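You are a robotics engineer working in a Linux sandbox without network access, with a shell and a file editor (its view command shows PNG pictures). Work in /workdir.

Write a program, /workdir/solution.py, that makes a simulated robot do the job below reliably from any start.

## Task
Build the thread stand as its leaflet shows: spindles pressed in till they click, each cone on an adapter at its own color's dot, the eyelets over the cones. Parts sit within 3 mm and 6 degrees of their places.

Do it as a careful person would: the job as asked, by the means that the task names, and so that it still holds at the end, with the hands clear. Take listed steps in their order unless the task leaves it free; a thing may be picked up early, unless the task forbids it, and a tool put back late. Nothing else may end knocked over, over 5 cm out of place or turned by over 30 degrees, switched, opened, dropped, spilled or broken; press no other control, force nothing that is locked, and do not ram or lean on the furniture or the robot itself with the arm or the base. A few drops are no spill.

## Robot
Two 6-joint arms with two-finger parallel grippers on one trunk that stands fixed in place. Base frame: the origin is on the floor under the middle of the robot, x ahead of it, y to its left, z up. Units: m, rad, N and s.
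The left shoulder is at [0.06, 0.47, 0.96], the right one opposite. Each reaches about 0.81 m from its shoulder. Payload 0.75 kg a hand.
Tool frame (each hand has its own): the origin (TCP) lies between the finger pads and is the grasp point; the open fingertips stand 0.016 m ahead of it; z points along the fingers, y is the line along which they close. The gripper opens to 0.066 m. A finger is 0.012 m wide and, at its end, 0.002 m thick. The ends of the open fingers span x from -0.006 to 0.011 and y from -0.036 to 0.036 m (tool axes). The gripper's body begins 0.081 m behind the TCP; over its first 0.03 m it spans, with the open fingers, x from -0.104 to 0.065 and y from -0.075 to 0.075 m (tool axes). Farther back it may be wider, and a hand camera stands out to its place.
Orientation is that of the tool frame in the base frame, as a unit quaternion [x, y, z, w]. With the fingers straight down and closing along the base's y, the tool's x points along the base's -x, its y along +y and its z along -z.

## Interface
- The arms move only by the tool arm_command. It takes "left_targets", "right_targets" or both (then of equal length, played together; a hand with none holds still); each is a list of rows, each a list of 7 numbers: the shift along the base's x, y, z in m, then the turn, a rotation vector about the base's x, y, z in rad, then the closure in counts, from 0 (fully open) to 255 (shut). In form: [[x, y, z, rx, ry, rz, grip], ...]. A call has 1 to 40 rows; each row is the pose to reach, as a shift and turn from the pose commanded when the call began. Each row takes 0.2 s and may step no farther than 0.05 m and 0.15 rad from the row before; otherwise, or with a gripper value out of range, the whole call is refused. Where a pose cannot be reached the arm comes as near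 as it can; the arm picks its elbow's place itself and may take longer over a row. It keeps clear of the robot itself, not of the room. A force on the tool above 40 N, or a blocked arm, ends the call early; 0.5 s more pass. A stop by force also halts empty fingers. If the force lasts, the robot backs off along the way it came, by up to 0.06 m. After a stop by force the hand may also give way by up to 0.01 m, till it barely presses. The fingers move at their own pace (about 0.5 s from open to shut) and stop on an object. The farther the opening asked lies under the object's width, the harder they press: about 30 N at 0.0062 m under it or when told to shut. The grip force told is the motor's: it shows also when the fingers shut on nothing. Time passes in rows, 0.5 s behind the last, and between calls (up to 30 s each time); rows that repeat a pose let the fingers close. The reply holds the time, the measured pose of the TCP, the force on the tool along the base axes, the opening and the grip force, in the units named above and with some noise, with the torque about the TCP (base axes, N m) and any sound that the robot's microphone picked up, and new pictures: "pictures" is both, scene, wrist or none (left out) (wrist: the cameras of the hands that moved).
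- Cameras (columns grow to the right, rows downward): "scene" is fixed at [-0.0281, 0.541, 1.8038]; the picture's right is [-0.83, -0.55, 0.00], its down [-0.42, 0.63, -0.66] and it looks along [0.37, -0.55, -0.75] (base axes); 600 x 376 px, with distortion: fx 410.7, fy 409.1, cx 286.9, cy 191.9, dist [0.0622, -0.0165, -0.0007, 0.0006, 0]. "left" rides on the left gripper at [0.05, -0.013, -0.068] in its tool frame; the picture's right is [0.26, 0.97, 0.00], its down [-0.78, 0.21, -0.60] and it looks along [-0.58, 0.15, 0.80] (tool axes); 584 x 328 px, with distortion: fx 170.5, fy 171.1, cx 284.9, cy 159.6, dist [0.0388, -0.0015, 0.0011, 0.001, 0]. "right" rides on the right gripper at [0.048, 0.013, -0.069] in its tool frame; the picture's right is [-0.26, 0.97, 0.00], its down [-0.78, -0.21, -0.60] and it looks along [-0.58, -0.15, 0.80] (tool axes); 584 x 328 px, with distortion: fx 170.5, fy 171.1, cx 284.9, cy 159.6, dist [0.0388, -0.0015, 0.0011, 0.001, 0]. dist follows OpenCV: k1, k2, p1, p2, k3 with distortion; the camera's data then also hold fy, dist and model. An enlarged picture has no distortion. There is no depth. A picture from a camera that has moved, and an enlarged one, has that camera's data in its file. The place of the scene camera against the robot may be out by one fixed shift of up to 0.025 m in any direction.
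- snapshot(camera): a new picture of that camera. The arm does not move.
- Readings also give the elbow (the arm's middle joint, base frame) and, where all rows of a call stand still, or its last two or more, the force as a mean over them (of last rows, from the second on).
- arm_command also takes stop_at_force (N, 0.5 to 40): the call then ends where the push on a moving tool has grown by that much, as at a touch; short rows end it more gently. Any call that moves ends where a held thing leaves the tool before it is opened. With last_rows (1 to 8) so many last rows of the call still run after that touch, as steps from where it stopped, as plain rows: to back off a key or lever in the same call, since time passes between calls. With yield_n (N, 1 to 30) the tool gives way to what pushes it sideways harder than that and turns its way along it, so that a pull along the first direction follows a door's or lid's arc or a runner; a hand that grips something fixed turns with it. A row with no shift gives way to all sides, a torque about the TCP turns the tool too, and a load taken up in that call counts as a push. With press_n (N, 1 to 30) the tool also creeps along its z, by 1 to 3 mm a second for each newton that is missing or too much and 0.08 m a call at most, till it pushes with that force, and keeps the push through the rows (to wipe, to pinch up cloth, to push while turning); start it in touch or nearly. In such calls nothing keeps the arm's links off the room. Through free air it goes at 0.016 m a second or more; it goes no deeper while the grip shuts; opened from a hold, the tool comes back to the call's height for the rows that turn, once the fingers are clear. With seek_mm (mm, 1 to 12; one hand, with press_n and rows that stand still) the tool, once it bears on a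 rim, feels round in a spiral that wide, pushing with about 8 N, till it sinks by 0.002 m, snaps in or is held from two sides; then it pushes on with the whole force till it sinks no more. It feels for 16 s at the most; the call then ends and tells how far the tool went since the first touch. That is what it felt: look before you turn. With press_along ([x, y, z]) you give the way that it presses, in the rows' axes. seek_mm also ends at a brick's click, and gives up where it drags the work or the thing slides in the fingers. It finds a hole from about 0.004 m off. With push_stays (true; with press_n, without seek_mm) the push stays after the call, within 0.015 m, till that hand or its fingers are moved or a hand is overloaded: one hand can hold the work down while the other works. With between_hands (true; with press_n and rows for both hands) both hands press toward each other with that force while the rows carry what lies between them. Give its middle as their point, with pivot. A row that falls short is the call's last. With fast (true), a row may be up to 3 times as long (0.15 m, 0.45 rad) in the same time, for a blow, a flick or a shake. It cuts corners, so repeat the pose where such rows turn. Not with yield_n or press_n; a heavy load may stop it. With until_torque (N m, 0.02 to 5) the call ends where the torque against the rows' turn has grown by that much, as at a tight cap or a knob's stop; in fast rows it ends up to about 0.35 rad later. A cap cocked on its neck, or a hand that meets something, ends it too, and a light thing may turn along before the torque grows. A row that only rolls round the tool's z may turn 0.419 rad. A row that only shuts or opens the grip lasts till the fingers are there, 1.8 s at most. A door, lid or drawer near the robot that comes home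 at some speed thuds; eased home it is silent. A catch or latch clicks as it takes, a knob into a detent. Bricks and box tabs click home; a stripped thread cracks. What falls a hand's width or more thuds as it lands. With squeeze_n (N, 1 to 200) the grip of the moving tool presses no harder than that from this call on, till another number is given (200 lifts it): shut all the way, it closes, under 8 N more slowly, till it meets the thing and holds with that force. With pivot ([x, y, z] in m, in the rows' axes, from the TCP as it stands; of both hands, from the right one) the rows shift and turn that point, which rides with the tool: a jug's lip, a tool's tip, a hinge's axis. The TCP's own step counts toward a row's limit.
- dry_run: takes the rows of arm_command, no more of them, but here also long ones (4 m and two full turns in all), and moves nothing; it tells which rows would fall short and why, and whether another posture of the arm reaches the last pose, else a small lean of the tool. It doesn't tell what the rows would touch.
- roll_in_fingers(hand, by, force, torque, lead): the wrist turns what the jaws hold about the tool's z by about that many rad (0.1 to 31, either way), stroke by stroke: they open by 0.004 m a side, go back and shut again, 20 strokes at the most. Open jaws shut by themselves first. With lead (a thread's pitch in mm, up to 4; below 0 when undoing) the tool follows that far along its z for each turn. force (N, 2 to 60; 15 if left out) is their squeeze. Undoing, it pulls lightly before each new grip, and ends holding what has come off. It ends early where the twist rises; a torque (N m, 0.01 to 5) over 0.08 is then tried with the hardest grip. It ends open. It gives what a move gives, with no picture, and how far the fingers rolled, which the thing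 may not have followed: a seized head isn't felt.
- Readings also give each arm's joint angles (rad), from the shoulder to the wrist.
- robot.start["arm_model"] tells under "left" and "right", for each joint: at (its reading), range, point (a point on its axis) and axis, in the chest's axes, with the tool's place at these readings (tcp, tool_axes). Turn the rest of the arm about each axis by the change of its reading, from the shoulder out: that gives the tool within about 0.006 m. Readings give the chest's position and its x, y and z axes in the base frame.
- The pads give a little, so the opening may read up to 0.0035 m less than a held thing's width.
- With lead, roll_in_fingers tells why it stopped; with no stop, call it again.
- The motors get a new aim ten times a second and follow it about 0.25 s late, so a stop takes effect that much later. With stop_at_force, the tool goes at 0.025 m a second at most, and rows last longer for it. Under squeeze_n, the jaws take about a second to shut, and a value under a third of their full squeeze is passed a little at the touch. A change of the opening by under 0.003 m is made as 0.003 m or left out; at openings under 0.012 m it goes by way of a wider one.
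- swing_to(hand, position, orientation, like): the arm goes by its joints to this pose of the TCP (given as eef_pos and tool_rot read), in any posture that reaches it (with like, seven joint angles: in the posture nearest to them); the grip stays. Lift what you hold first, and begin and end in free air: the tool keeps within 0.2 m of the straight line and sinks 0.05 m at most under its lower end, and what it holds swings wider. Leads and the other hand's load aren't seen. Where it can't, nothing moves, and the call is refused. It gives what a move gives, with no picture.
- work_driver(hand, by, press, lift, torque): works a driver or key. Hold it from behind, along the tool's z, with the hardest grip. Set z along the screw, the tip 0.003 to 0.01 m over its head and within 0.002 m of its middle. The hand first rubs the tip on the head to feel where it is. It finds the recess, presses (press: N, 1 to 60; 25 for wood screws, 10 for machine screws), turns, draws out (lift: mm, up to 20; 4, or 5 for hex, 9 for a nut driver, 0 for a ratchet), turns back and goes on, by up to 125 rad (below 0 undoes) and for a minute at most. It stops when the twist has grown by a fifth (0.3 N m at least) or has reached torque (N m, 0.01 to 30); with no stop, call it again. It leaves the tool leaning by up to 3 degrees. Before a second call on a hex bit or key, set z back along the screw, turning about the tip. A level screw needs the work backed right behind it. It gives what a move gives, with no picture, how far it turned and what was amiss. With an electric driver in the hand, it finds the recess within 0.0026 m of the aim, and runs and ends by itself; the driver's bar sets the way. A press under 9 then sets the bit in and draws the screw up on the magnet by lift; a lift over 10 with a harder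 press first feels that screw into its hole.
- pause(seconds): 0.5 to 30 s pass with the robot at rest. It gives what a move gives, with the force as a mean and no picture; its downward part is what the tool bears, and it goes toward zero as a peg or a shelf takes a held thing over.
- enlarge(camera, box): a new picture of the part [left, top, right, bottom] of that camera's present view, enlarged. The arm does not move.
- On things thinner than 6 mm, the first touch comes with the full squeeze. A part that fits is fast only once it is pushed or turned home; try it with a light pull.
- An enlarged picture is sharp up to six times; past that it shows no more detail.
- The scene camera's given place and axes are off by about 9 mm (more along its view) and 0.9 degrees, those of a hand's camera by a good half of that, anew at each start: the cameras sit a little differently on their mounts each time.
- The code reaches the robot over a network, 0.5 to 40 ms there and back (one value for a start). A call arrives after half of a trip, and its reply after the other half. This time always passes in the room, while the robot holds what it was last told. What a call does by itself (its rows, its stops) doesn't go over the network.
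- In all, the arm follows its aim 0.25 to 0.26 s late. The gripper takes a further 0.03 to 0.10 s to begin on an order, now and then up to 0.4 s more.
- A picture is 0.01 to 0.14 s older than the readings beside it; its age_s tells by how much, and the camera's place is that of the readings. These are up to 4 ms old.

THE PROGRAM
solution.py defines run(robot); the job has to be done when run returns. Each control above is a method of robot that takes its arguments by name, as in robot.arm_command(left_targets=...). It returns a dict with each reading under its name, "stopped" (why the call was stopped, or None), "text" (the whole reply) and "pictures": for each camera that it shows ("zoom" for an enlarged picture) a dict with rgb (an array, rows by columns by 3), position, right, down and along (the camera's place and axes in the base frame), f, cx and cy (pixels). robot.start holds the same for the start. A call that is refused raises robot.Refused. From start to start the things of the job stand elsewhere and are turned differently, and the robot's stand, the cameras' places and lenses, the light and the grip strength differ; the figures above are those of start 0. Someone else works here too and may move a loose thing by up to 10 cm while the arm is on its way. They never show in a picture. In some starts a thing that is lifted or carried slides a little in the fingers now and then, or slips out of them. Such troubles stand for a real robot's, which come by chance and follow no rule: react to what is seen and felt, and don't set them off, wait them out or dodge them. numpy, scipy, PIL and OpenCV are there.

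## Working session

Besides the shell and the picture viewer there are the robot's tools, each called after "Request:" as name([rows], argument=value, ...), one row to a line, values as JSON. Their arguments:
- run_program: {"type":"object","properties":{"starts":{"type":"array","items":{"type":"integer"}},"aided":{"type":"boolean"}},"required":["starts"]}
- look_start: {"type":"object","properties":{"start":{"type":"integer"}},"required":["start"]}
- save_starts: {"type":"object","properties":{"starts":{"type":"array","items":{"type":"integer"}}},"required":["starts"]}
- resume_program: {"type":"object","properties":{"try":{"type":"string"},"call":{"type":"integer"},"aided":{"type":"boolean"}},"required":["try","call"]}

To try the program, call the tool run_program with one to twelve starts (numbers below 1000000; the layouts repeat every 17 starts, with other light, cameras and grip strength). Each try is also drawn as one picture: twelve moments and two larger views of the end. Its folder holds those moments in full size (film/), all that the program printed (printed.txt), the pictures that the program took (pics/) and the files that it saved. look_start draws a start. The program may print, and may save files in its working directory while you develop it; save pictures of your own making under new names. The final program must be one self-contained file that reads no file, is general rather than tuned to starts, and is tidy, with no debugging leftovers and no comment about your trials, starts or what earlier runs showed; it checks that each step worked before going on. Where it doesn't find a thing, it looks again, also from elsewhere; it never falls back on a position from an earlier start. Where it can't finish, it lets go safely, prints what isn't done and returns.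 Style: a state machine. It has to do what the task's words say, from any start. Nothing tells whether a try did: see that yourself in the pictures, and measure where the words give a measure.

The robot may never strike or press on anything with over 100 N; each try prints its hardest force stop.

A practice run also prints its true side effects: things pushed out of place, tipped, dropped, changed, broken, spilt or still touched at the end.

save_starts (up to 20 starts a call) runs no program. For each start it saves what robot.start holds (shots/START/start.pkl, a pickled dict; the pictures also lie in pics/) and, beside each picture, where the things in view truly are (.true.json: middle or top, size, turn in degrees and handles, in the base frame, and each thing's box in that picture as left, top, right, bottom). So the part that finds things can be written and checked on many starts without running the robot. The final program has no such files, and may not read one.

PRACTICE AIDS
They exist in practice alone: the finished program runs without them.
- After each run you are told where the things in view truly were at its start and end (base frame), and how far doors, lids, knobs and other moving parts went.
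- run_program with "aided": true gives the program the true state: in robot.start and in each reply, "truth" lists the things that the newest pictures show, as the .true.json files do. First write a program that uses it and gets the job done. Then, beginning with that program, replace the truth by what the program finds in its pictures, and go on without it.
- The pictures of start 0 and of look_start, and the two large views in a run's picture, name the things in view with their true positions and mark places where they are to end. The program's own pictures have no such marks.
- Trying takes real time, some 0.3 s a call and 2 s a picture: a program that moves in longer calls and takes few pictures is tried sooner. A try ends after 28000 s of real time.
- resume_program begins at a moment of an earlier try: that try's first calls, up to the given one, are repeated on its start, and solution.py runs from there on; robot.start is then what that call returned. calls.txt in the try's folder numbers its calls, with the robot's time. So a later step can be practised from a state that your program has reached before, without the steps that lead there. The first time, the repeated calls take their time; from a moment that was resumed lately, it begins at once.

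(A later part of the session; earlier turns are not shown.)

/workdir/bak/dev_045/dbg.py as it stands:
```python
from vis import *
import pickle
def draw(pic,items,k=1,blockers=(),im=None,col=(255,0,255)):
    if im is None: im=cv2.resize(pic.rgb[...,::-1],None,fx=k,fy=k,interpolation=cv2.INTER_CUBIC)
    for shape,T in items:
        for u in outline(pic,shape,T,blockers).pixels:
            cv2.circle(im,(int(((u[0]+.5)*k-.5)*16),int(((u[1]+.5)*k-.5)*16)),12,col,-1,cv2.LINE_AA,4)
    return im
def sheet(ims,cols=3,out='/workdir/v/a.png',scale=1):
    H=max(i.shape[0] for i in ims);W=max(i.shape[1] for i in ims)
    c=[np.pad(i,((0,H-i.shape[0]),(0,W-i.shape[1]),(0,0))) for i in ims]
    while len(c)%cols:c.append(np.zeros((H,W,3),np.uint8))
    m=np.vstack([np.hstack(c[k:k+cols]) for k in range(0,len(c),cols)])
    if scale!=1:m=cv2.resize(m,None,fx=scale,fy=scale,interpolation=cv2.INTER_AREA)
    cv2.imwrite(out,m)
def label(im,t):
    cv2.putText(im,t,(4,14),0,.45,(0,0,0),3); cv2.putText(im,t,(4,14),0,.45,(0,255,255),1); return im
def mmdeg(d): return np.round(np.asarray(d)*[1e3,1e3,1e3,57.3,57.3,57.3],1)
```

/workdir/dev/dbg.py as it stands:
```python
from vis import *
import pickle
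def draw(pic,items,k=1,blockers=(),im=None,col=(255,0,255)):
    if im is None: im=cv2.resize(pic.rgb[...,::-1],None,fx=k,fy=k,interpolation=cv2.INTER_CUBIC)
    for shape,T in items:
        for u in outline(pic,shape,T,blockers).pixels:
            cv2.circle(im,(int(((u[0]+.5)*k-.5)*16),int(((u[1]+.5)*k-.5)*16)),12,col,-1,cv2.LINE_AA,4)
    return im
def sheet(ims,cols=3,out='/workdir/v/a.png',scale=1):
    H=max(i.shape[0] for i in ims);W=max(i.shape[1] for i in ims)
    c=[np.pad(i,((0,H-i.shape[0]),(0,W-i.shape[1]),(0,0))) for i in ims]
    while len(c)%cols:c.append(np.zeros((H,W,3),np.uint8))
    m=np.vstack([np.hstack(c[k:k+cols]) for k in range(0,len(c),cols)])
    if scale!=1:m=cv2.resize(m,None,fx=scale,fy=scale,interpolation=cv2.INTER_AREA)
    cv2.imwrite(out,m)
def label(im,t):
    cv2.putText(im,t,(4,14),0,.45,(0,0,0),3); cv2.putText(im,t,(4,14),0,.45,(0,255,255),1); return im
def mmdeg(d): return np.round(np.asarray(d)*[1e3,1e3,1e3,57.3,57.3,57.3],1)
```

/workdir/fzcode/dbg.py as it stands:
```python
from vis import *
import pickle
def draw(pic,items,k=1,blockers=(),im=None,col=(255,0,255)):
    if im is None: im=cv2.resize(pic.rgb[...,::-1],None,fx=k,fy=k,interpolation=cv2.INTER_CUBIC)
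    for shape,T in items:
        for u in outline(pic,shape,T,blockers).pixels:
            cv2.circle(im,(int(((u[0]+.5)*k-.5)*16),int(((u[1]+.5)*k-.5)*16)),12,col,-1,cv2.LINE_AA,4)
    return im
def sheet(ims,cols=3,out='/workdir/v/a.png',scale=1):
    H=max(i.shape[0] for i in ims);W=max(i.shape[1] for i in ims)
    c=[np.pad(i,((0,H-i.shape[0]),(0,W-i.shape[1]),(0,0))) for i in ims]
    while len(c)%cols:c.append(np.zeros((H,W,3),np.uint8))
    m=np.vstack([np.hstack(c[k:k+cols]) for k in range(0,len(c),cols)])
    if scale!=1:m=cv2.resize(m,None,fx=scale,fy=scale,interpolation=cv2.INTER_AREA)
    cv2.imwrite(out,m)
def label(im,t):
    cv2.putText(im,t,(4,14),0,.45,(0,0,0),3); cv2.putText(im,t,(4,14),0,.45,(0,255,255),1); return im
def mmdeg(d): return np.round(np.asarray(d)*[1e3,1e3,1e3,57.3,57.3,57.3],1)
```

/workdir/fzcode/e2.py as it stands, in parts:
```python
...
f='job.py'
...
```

Request:
run_program(starts=[600,601,602,603,604,605,606,607,608,609])

```text
start 600: the program ran to its end; ended at 876 s after 556 calls; force stops 0; side effects: none; picture: runs/045_start600/film.png
truly, at the start (base frame, m): thread stand base middle [0.57, -0.19, 0.928], turned -90.0 degrees; cone adapter middle [0.484, -0.054, 0.922], turned 112.0 degrees; red thread cone middle [0.479, -0.47, 0.95], turned -81.0 degrees; cone adapter middle [0.47, -0.152, 0.922], turned -99.0 degrees; yellow thread cone middle [0.531, -0.395, 0.95], turned -63.0 degrees; cone adapter middle [0.462, -0.2, 0.922], turned -3.0 degrees; green thread cone middle [0.436, -0.32, 0.95], turned 142.0 degrees; cone adapter middle [0.48, -0.251, 0.922], turned -98.0 degrees; blue thread cone middle [0.56, -0.508, 0.95], turned -68.0 degrees; flat mast middle [0.51, 0.057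, 0.994], turned -79.0 degrees; thread guide bar middle [0.636, -0.445, 0.917], turned -90.0 degrees; cone spindle middle [0.517, 0.26, 0.935], turned -24.0 degrees; cone spindle middle [0.478, 0.224, 0.963], turned -79.0 degrees; cone spindle middle [0.456, 0.118, 0.934], turned -158.0 degrees; cone spindle middle [0.548, 0.02, 0.922], turned 163.0 degrees; spindle rack middle [0.488, 0.173, 0.923], turned -79.0 degrees
truly, at the end (base frame, m): thread stand base middle [0.57, -0.19, 0.928], turned -90.0 degrees; red thread cone middle [0.555, -0.092, 0.972], turned -36.0 degrees; yellow thread cone middle [0.557, -0.156, 0.972], turned -47.0 degrees; green thread cone middle [0.556, -0.222, 0.972], turned 157.0 degrees; blue thread cone middle [0.555, -0.289, 0.972], turned -54.0 degrees; flat mast middle [0.604, -0.19, 0.994], turned -90.0 degrees; thread guide bar middle [0.583, -0.19, 1.063], turned -90.0 degrees; cone spindle middle [0.556, -0.223, 0.954], turned 91.0 degrees
truly, parts that move: glue drawer slides from 0 (shut) to 320 (open) mm: 0 at the start, 0 to 0 on the way, 0 at the end; spares drawer slides from 0 (shut) to 320 (open) mm: 0 at the start, 0 to 0 on the way, 0 at the end
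pick: there is no room to grip the spindle
the thread stand is built

start 601: the program ran to its end; ended at 1139 s after 694 calls; force stops 0; side effects: none; picture: runs/045_start601/film.png
truly, at the start (base frame, m): thread stand base middle [0.509, -0.286, 0.928], turned -99.0 degrees; cone adapter middle [0.373, -0.211, 0.922], turned -44.0 degrees; red thread cone middle [0.379, -0.547, 0.95], turned -4.0 degrees; cone adapter middle [0.381, -0.155, 0.922], turned 173.0 degrees; yellow thread cone middle [0.45, -0.513, 0.95], turned -89.0 degrees; cone adapter middle [0.4, -0.3, 0.922], turned -83.0 degrees; green thread cone middle [0.369, -0.432, 0.95], turned 17.0 degrees; cone adapter middle [0.354, -0.286, 0.922], turned -113.0 degrees; blue thread cone middle [0.378, -0.644, 0.95], turned -169.0 degrees; flat mast middle [0.375, -0.078, 0.994], turned -90.0 degrees; thread guide bar middle [0.535, -0.569, 0.917], turned -93.0 degrees; cone spindle middle [0.421, 0.19, 0.922], turned -161.0 degrees; cone spindle middle [0.416, 0.047, 0.935], turned -10.0 degrees; cone spindle middle [0.336, 0.017, 0.922], turned -120.0 degrees; cone spindle middle [0.328, -0.033, 0.922], turned 170.0 degrees; red thread drawer middle [0.717, 0.493, 1.086], slid to 0.0 (shut 0.0, open 0.135)
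truly, at the end (base frame, m): thread stand base middle [0.509, -0.286, 0.928], turned -99.0 degrees; cone adapter middle [0.48, -0.382, 0.944], turned -68.0 degrees; red thread cone middle [0.51, -0.186, 0.972], turned 62.0 degrees; yellow thread cone middle [0.5, -0.251, 0.972], turned -68.0 degrees; green thread cone middle [0.489, -0.315, 0.972], turned 39.0 degrees; blue thread cone middle [0.45, -0.695, 0.95], turned -159.0 degrees; flat mast middle [0.375, -0.078, 0.994], turned -90.0 degrees; thread guide bar middle [0.535, -0.569, 0.917], turned -93.0 degrees; cone spindle middle [0.48, -0.382, 0.954], turned -31.0 degrees
truly, parts that move: red thread drawer slides from 0 (shut) to 135 (open) mm: 0 at the start, 0 to 0 on the way, 0 at the end; glue drawer slides from 0 (shut) to 320 (open) mm: 0 at the start, 0 to 0 on the way, 0 at the end; spares drawer slides from 0 (shut) to 320 (open) mm: 0 at the start, 0 to 0 on the way, 0 at the end; odds drawer slides from 0 (shut) to 320 (open) mm: 0 at the start, 0 to 0 on the way, 0 at the end; yellow thread drawer slides from 0 (shut) to 135 (open) mm: 0 at the start, 0 to 0 on the way, 0 at the end; bobbins drawer slides from 0 (shut) to 135 (open) mm: -0 at the start, -0 to -0 on the way, -0 at the end
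make_room: no blue cone is within sight and reach
make_room: no blue cone is within sight and reach
pick: the blue cone is not where it was
make_room: no blue cone is within sight and reach
make_room: no blue cone is within sight and reach
make_room: no blue cone is within sight and reach
make_room: no blue cone is within sight and reach
make_room: no blue cone is within sight and reach
make_room: no blue cone is within sight and reach
not fitted: blue cone, mast, bar

start 602: the program ran to its end; ended at 992 s after 613 calls; force stops 0; side effects: none; picture: runs/045_start602/film.png
truly, at the start (base frame, m): thread stand base middle [0.534, -0.19, 0.928], turned -93.0 degrees; cone adapter middle [0.432, -0.085, 0.922], turned 37.0 degrees; red thread cone middle [0.426, -0.5, 0.95], turned -23.0 degrees; cone adapter middle [0.438, -0.142, 0.922], turned 59.0 degrees; yellow thread cone middle [0.488, -0.384, 0.95], turned -16.0 degrees; cone adapter middle [0.432, -0.213, 0.922], turned 114.0 degrees; green thread cone middle [0.402, -0.413, 0.95], turned 25.0 degrees; cone adapter middle [0.437, -0.293, 0.922], turned 73.0 degrees; blue thread cone middle [0.509, -0.528, 0.95], turned -156.0 degrees; flat mast middle [0.412, 0.06, 0.994], turned -96.0 degrees; thread guide bar middle [0.587, -0.445, 0.917], turned -90.0 degrees; cone spindle middle [0.482, 0.316, 0.922], turned 12.0 degrees; cone spindle middle [0.43, 0.229, 0.963], turned -96.0 degrees; cone spindle middle [0.459, 0.101, 0.922], turned -46.0 degrees; cone spindle middle [0.458, 0.032, 0.922], turned 146.0 degrees; spindle rack middle [0.424, 0.177, 0.923], turned -96.0 degrees
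truly, at the end (base frame, m): thread stand base middle [0.534, -0.19, 0.928], turned -93.0 degrees; red thread cone middle [0.524, -0.091, 0.972], turned 19.0 degrees; yellow thread cone middle [0.521, -0.156, 0.972], turned 19.0 degrees; green thread cone middle [0.519, -0.223, 0.972], turned 38.0 degrees; blue thread cone middle [0.517, -0.288, 0.972], turned -112.0 degrees; flat mast middle [0.568, -0.192, 0.994], turned -92.0 degrees; thread guide bar middle [0.547, -0.191, 1.063], turned -92.0 degrees; cone spindle middle [0.525, -0.091, 0.954], turned 32.0 degrees; cone spindle middle [0.522, -0.156, 0.954], turned 133.0 degrees; cone spindle middle [0.516, -0.288, 0.954], turned -21.0 degrees
truly, parts that move: glue drawer slides from 0 (shut) to 320 (open) mm: 0 at the start, 0 to 0 on the way, 0 at the end; spares drawer slides from 0 (shut) to 320 (open) mm: 0 at the start, 0 to 0 on the way, 0 at the end
pick: the right hand was stopped
the thread stand is built

start 603: the program ran to its end; ended at 941 s after 615 calls; force stops 0; side effects: none; picture: runs/045_start603/film.png
truly, at the start (base frame, m): thread stand base middle [0.5, -0.253, 0.928], turned -83.0 degrees; cone adapter middle [0.4, -0.233, 0.922], turned 83.0 degrees; red thread cone middle [0.346, -0.526, 0.95], turned -100.0 degrees; cone adapter middle [0.334, -0.141, 0.922], turned -86.0 degrees; yellow thread cone middle [0.442, -0.456, 0.95], turned -84.0 degrees; cone adapter middle [0.349, -0.304, 0.922], turned 19.0 degrees; green thread cone middle [0.368, -0.428, 0.95], turned -71.0 degrees; cone adapter middle [0.337, -0.351, 0.922], turned 18.0 degrees; blue thread cone middle [0.438, -0.525, 0.95], turned 1.0 degrees; flat mast middle [0.375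, -0.028, 0.994], turned -90.0 degrees; thread guide bar middle [0.541, -0.578, 0.917], turned 90.0 degrees; cone spindle middle [0.47, 0.198, 0.922], turned -63.0 degrees; cone spindle middle [0.33, 0.115, 0.935], turned 168.0 degrees; cone spindle middle [0.409, 0.095, 0.937], turned 8.0 degrees; cone spindle middle [0.432, -0.078, 0.922], turned -131.0 degrees; red thread drawer middle [0.717, 0.543, 1.086], slid to 0.0 (shut 0.0, open 0.135)
truly, at the end (base frame, m): thread stand base middle [0.5, -0.253, 0.928], turned -83.0 degrees; red thread cone middle [0.473, -0.155, 0.972], turned -48.0 degrees; yellow thread cone middle [0.483, -0.221, 0.972], turned -47.0 degrees; green thread cone middle [0.49, -0.287, 0.972], turned -63.0 degrees; blue thread cone middle [0.498, -0.352, 0.972], turned 38.0 degrees; flat mast middle [0.534, -0.249, 0.994], turned -83.0 degrees; thread guide bar middle [0.512, -0.252, 1.063], turned -84.0 degrees; cone spindle middle [0.49, -0.287, 0.954], turned 59.0 degrees
truly, parts that move: red thread drawer slides from 0 (shut) to 135 (open) mm: 0 at the start, 0 to 0 on the way, 0 at the end; spares drawer slides from 0 (shut) to 320 (open) mm: 0 at the start, 0 to 0 on the way, 0 at the end; glue drawer slides from 0 (shut) to 320 (open) mm: 0 at the start, 0 to 0 on the way, 0 at the end
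the thread stand is built

start 604: the program ran to its end; ended at 798 s after 532 calls; force stops 0; side effects: none; picture: runs/045_start604/film.png
truly, at the start (base frame, m): thread stand base middle [0.548, -0.171, 0.928], turned -93.0 degrees; cone adapter middle [0.447, -0.082, 0.922], turned 108.0 degrees; red thread cone middle [0.427, -0.526, 0.95], turned -169.0 degrees; cone adapter middle [0.438, -0.162, 0.922], turned 87.0 degrees; yellow thread cone middle [0.539, -0.408, 0.95], turned -135.0 degrees; cone adapter middle [0.437, -0.211, 0.922], turned -19.0 degrees; green thread cone middle [0.449, -0.357, 0.95], turned 164.0 degrees; cone adapter middle [0.452, -0.281, 0.922], turned -8.0 degrees; blue thread cone middle [0.539, -0.561, 0.95], turned -25.0 degrees; flat mast middle [0.496, 0.01, 0.994], turned -82.0 degrees; thread guide bar middle [0.634, -0.441, 0.917], turned -94.0 degrees; cone spindle middle [0.421, 0.294, 0.92], turned -156.0 degrees; cone spindle middle [0.474, 0.179, 0.963], turned -82.0 degrees; cone spindle middle [0.482, 0.121, 0.963], turned -82.0 degrees; cone spindle middle [0.489, 0.064, 0.963], turned -82.0 degrees; spindle rack middle [0.481, 0.127, 0.923], turned -82.0 degrees
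truly, at the end (base frame, m): thread stand base middle [0.548, -0.171, 0.928], turned -93.0 degrees; red thread cone middle [0.54, -0.07, 0.972], turned -86.0 degrees; yellow thread cone middle [0.536, -0.136, 0.972], turned -108.0 degrees; green thread cone middle [0.533, -0.203, 0.972], turned 176.0 degrees; blue thread cone middle [0.528, -0.268, 0.972], turned 33.0 degrees; flat mast middle [0.582, -0.173, 0.994], turned -93.0 degrees; thread guide bar middle [0.56, -0.171, 1.063], turned -93.0 degrees; cone spindle middle [0.528, -0.269, 0.954], turned 41.0 degrees; cone spindle middle [0.54, -0.071, 0.954], turned -18.0 degrees
truly, parts that move: glue drawer slides from 0 (shut) to 320 (open) mm: 0 at the start, 0 to 0 on the way, 0 at the end; spares drawer slides from 0 (shut) to 320 (open) mm: 0 at the start, 0 to 0 on the way, 0 at the end
the thread stand is built

start 605: the program ran to its end; ended at 741 s after 518 calls; force stops 0; side effects: none; picture: runs/045_start605/film.png
truly, at the start (base frame, m): thread stand base middle [0.466, -0.262, 0.928], turned -96.0 degrees; cone adapter middle [0.344, -0.11, 0.922], turned 2.0 degrees; red thread cone middle [0.376, -0.653, 0.95], turned -70.0 degrees; cone adapter middle [0.343, -0.178, 0.922], turned -89.0 degrees; yellow thread cone middle [0.437, -0.463, 0.95], turned -89.0 degrees; cone adapter middle [0.343, -0.288, 0.922], turned -62.0 degrees; green thread cone middle [0.362, -0.488, 0.95], turned -161.0 degrees; cone adapter middle [0.348, -0.386, 0.922], turned 165.0 degrees; blue thread cone middle [0.414, -0.559, 0.95], turned -99.0 degrees; flat mast middle [0.363, -0.032, 0.994], turned -98.0 degrees; thread guide bar middle [0.511, -0.52, 0.917], turned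 -89.0 degrees; cone spindle middle [0.455, 0.233, 0.922], turned -57.0 degrees; cone spindle middle [0.35, 0.183, 0.922], turned -169.0 degrees; cone spindle middle [0.38, 0.079, 0.963], turned -98.0 degrees; cone spindle middle [0.371, 0.022, 0.963], turned -98.0 degrees; red thread drawer middle [0.717, 0.493, 1.086], slid to 0.0 (shut 0.0, open 0.135)
truly, at the end (base frame, m): thread stand base middle [0.466, -0.262, 0.928], turned -96.0 degrees; red thread cone middle [0.463, -0.161, 0.972], turned 43.0 degrees; yellow thread cone middle [0.456, -0.227, 0.972], turned -66.0 degrees; green thread cone middle [0.45, -0.293, 0.972], turned -138.0 degrees; blue thread cone middle [0.441, -0.359, 0.972], turned -75.0 degrees; flat mast middle [0.5, -0.266, 0.994], turned -96.0 degrees; thread guide bar middle [0.478, -0.263, 1.063], turned -96.0 degrees; cone spindle middle [0.442, -0.359, 0.954], turned -174.0 degrees
truly, parts that move: red thread drawer slides from 0 (shut) to 135 (open) mm: 0 at the start, 0 to 0 on the way, 0 at the end; glue drawer slides from 0 (shut) to 320 (open) mm: 0 at the start, 0 to 0 on the way, 0 at the end; spares drawer slides from 0 (shut) to 320 (open) mm: 0 at the start, 0 to 0 on the way, 0 at the end
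pick: the red cone is not where it was
the thread stand is built

start 606: the program ran to its end; ended at 888 s after 576 calls; force stops 0; side effects: none; picture: runs/045_start606/film.png
truly, at the start (base frame, m): thread stand base middle [0.526, -0.162, 0.928], turned -95.0 degrees; cone adapter middle [0.408, -0.062, 0.922], turned 94.0 degrees; red thread cone middle [0.417, -0.527, 0.95], turned -1.0 degrees; cone adapter middle [0.412, -0.216, 0.922], turned -121.0 degrees; yellow thread cone middle [0.496, -0.355, 0.95], turned -61.0 degrees; cone adapter middle [0.37, -0.272, 0.922], turned 39.0 degrees; green thread cone middle [0.4, -0.416, 0.95], turned -87.0 degrees; cone adapter middle [0.424, -0.298, 0.922], turned -22.0 degrees; blue thread cone middle [0.469, -0.439, 0.95], turned -180.0 degrees; flat mast middle [0.429, 0.066, 0.994], turned -106.0 degrees; thread guide bar middle [0.593, -0.458, 0.917], turned -90.0 degrees; cone spindle middle [0.465, 0.36, 0.922], turned 128.0 degrees; cone spindle middle [0.513, 0.203, 0.922], turned -46.0 degrees; cone spindle middle [0.522, 0.141, 0.922], turned 48.0 degrees; cone spindle middle [0.394, 0.164, 0.922], turned 157.0 degrees; spindle rack middle [0.462, 0.179, 0.923], turned -106.0 degrees
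truly, at the end (base frame, m): thread stand base middle [0.526, -0.162, 0.928], turned -95.0 degrees; red thread cone middle [0.52, -0.061, 0.972], turned 54.0 degrees; yellow thread cone middle [0.514, -0.127, 0.972], turned -36.0 degrees; green thread cone middle [0.508, -0.193, 0.972], turned -79.0 degrees; blue thread cone middle [0.505, -0.259, 0.972], turned -155.0 degrees; flat mast middle [0.56, -0.165, 0.994], turned -95.0 degrees; thread guide bar middle [0.538, -0.163, 1.063], turned -95.0 degrees; cone spindle middle [0.52, -0.062, 0.954], turned 10.0 degrees; cone spindle middle [0.504, -0.26, 0.954], turned -23.0 degrees
truly, parts that move: spares drawer slides from 0 (shut) to 320 (open) mm: 0 at the start, 0 to 0 on the way, 0 at the end; glue drawer slides from 0 (shut) to 320 (open) mm: 0 at the start, 0 to 0 on the way, 0 at the end
the thread stand is built

start 607: the program ran to its end; ended at 977 s after 655 calls; force stops 0; side effects: none; picture: runs/045_start607/film.png
truly, at the start (base frame, m): thread stand base middle [0.577, -0.201, 0.928], turned -92.0 degrees; cone adapter middle [0.483, -0.081, 0.922], turned 165.0 degrees; red thread cone middle [0.492, -0.603, 0.95], turned -95.0 degrees; cone adapter middle [0.469, -0.189, 0.922], turned -106.0 degrees; yellow thread cone middle [0.535, -0.429, 0.95], turned -108.0 degrees; cone adapter middle [0.467, -0.274, 0.922], turned -81.0 degrees; green thread cone middle [0.452, -0.442, 0.95], turned -13.0 degrees; cone adapter middle [0.463, -0.359, 0.922], turned -150.0 degrees; blue thread cone middle [0.56, -0.539, 0.95], turned -87.0 degrees; flat mast middle [0.485, 0.02, 0.994], turned -87.0 degrees; thread guide bar middle [0.634, -0.508, 0.917],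 turned -89.0 degrees; cone spindle middle [0.51, 0.279, 0.922], turned 83.0 degrees; cone spindle middle [0.436, 0.209, 0.922], turned -5.0 degrees; cone spindle middle [0.524, 0.155, 0.934], turned 6.0 degrees; cone spindle middle [0.483, 0.074, 0.963], turned -87.0 degrees; spindle rack middle [0.479, 0.138, 0.923], turned -87.0 degrees
truly, at the end (base frame, m): thread stand base middle [0.577, -0.201, 0.928], turned -92.0 degrees; cone adapter middle [0.566, -0.101, 0.944], turned 152.0 degrees; red thread cone middle [0.566, -0.1, 0.972], turned -17.0 degrees; yellow thread cone middle [0.565, -0.166, 0.972], turned -64.0 degrees; cone adapter middle [0.563, -0.233, 0.944], turned -80.0 degrees; green thread cone middle [0.562, -0.232, 0.972], turned 14.0 degrees; blue thread cone middle [0.562, -0.299, 0.972], turned -73.0 degrees; flat mast middle [0.61, -0.202, 0.994], turned -92.0 degrees; thread guide bar middle [0.586, -0.201, 1.062], turned -92.0 degrees; cone spindle middle [0.563, -0.233, 0.954], turned -6.0 degrees; cone spindle middle [0.561, -0.299, 0.954], turned -69.0 degrees; cone spindle middle [0.564, -0.167, 0.954], turned 25.0 degrees
truly, parts that move: glue drawer slides from 0 (shut) to 320 (open) mm: 0 at the start, 0 to 0 on the way, 0 at the end; spares drawer slides from 0 (shut) to 320 (open) mm: 0 at the start, 0 to 0 on the way, 0 at the end; odds drawer slides from 0 (shut) to 320 (open) mm: 0 at the start, 0 to 0 on the way, 0 at the end; bulb drawer slides from 0 (shut) to 320 (open) mm: 0 at the start, 0 to 0 on the way, 0 at the end
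check_seat: the spindle is not home
pick: the bar is not where it was
the thread stand is built

start 608: the program ran to its end; ended at 950 s after 626 calls; force stops 0; side effects: none; picture: runs/045_start608/film.png
truly, at the start (base frame, m): thread stand base middle [0.501, -0.235, 0.928], turned -97.0 degrees; cone adapter middle [0.392, -0.123, 0.922], turned 44.0 degrees; red thread cone middle [0.486, -0.619, 0.95], turned 110.0 degrees; cone adapter middle [0.387, -0.2, 0.922], turned -70.0 degrees; yellow thread cone middle [0.503, -0.439, 0.95], turned 103.0 degrees; cone adapter middle [0.4, -0.259, 0.922], turned -99.0 degrees; green thread cone middle [0.418, -0.421, 0.95], turned -150.0 degrees; cone adapter middle [0.389, -0.345, 0.922], turned 43.0 degrees; blue thread cone middle [0.428, -0.547, 0.95], turned -90.0 degrees; flat mast middle [0.396, -0.045, 0.994], turned -89.0 degrees; thread guide bar middle [0.596, -0.52, 0.917], turned -90.0 degrees; cone spindle middle [0.529, 0.196, 0.922], turned 59.0 degrees; cone spindle middle [0.393, 0.125, 0.963], turned -89.0 degrees; cone spindle middle [0.431, 0.043, 0.922], turned -138.0 degrees; cone spindle middle [0.437, -0.015, 0.935], turned 3.0 degrees; red thread drawer middle [0.767, 0.543, 1.086], slid to 0.0 (shut 0.0, open 0.135)
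truly, at the end (base frame, m): thread stand base middle [0.501, -0.235, 0.928], turned -97.0 degrees; cone adapter middle [0.476, -0.331, 0.944], turned 142.0 degrees; red thread cone middle [0.499, -0.134, 0.972], turned -121.0 degrees; cone adapter middle [0.491, -0.2, 0.944], turned -92.0 degrees; yellow thread cone middle [0.492, -0.199, 0.972], turned 142.0 degrees; cone adapter middle [0.499, -0.134, 0.944], turned -105.0 degrees; green thread cone middle [0.484, -0.265, 0.972], turned -127.0 degrees; blue thread cone middle [0.476, -0.33, 0.972], turned -52.0 degrees; flat mast middle [0.535, -0.238, 0.994], turned -97.0 degrees; thread guide bar middle [0.514, -0.236, 1.063], turned -97.0 degrees; cone spindle middle [0.491, -0.2, 0.954], turned 99.0 degrees; cone spindle middle [0.499, -0.135, 0.954], turned -66.0 degrees; cone spindle middle [0.476, -0.331, 0.954], turned -161.0 degrees
truly, parts that move: red thread drawer slides from 0 (shut) to 135 (open) mm: 0 at the start, 0 to 0 on the way, 0 at the end; glue drawer slides from 0 (shut) to 320 (open) mm: 0 at the start, 0 to 0 on the way, 0 at the end; spares drawer slides from 0 (shut) to 320 (open) mm: 0 at the start, 0 to 0 on the way, 0 at the end
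check_seat: the spindle is not home
pick: the adapter is not where it was
check_seat: the bar is not home
the thread stand is built

start 609: the program ran to its end; ended at 973 s after 648 calls; force stops 0; side effects: none; picture: runs/045_start609/film.png
truly, at the start (base frame, m): thread stand base middle [0.513, -0.216, 0.928], turned -94.0 degrees; cone adapter middle [0.389, -0.111, 0.922], turned -38.0 degrees; red thread cone middle [0.396, -0.533, 0.95], turned -180.0 degrees; cone adapter middle [0.414, -0.25, 0.922], turned -64.0 degrees; yellow thread cone middle [0.44, -0.411, 0.95], turned -67.0 degrees; cone adapter middle [0.392, -0.186, 0.922], turned -111.0 degrees; green thread cone middle [0.353, -0.388, 0.95], turned -99.0 degrees; cone adapter middle [0.418, -0.34, 0.922], turned -1.0 degrees; blue thread cone middle [0.436, -0.598, 0.95], turned -101.0 degrees; flat mast middle [0.368, -0.021, 0.994], turned -87.0 degrees; thread guide bar middle [0.528, -0.503, 0.917], turned -88.0 degrees; cone spindle middle [0.431, 0.252, 0.922], turned 142.0 degrees; cone spindle middle [0.359, 0.149, 0.963], turned -87.0 degrees; cone spindle middle [0.438, 0.045, 0.922], turned 32.0 degrees; cone spindle middle [0.365, 0.033, 0.963], turned -87.0 degrees; red thread drawer middle [0.717, 0.543, 1.086], slid to 0.0 (shut 0.0, open 0.135)
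truly, at the end (base frame, m): thread stand base middle [0.513, -0.216, 0.928], turned -94.0 degrees; cone adapter middle [0.492, -0.313, 0.944], turned -72.0 degrees; red thread cone middle [0.505, -0.116, 0.972], turned -123.0 degrees; cone adapter middle [0.506, -0.116, 0.944], turned -53.0 degrees; yellow thread cone middle [0.5, -0.181, 0.972], turned -54.0 degrees; cone adapter middle [0.501, -0.181, 0.944], turned -99.0 degrees; green thread cone middle [0.495, -0.247, 0.972], turned -86.0 degrees; cone adapter middle [0.496, -0.247, 0.944], turned 37.0 degrees; blue thread cone middle [0.493, -0.313, 0.972], turned -44.0 degrees; flat mast middle [0.547, -0.218, 0.994], turned -94.0 degrees; thread guide bar middle [0.526, -0.217, 1.063], turned -94.0 degrees; cone spindle middle [0.492, -0.313, 0.954], turned 77.0 degrees
truly, parts that move: red thread drawer slides from 0 (shut) to 135 (open) mm: 0 at the start, 0 to 0 on the way, 0 at the end; glue drawer slides from 0 (shut) to 320 (open) mm: 0 at the start, 0 to 0 on the way, 0 at the end; odds drawer slides from 0 (shut) to 320 (open) mm: 0 at the start, 0 to 0 on the way, 0 at the end; bobbins drawer slides from 0 (shut) to 135 (open) mm: -0 at the start, -0 to -0 on the way, -0 at the end; yellow thread drawer slides from 0 (shut) to 135 (open) mm: 0 at the start, 0 to 0 on the way, 0 at the end; spares drawer slides from 0 (shut) to 320 (open) mm: 0 at the start, 0 to 0 on the way, 0 at the end
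pick: the spindle is not where it was
hand_over: the fingers closed to 0.0 mm
check_seat: the spindle is not home
check_seat: the spindle is not home
the thread stand is built
```

```bash
cd /workdir/dev; grep -n "def over" -B8 -A8 vis.py; ls /workdir/runs/045_start601/pics | grep png | tail -32 | tr '\n' ' '; python - <<'E'
import glob,cv2
from dbg import sheet,label
fs=sorted(glob.glob('/workdir/runs/045_start601/pics/*.png'),key=lambda f:int(f.split('/')[-1].split('_')[0]))[-17:]
sheet([label(cv2.resize(cv2.imread(f),(440,260)),f.split('/')[-1]) for f in fs[:16]],4)
E
```

```text
89-        rays = self.rays(pixels)
90-        return self.eye + rays * ((z - self.eye[2]) / np.minimum(rays[:, 2], -1e-3))[:, None]
91-
92-    def footprint(self, step):
93-        """Where the ray of every so-manieth pixel meets the table's level: its x and its y."""
94-        rows, columns = np.mgrid[:self.height:step, :self.width:step]
95-        return self.on_level(np.c_[columns.ravel(), rows.ravel()], TABLE).T[:2].reshape(2, *rows.shape)
96-
97:    def over(self, front, back, right):
98-        """The pixels that look down onto the table's top between these edges."""
99-        x, y = self.footprint(4)
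100-        within = ((x > front) & (x < back) & (y > right) & (y < 0.5)).astype(np.uint8)
101-        return cv2.resize(within, (self.width, self.height)) > 0
102-
103-    def inside(self, pixels, margin=0):
104-        return ((pixels >= margin) & (pixels <= (self.width - 1 - margin, self.height - 1 - margin))).all(-1)
105-
685_zoom.png 686_zoom.png 687_zoom.png 688_zoom.png 689_zoom.png 692_zoom.png 693_left.png 695_zoom.png 696_left.png 701_zoom.png 702_right.png 704_zoom.png 705_right.png 707_zoom.png 708_right.png 710_scene.png 711_zoom.png 712_zoom.png 713_zoom.png 714_zoom.png 715_zoom.png 716_zoom.png 719_zoom.png 720_left.png 722_zoom.png 723_left.png 727_zoom.png 728_right.png 730_zoom.png 731_right.png 733_zoom.png 734_right.png 
```

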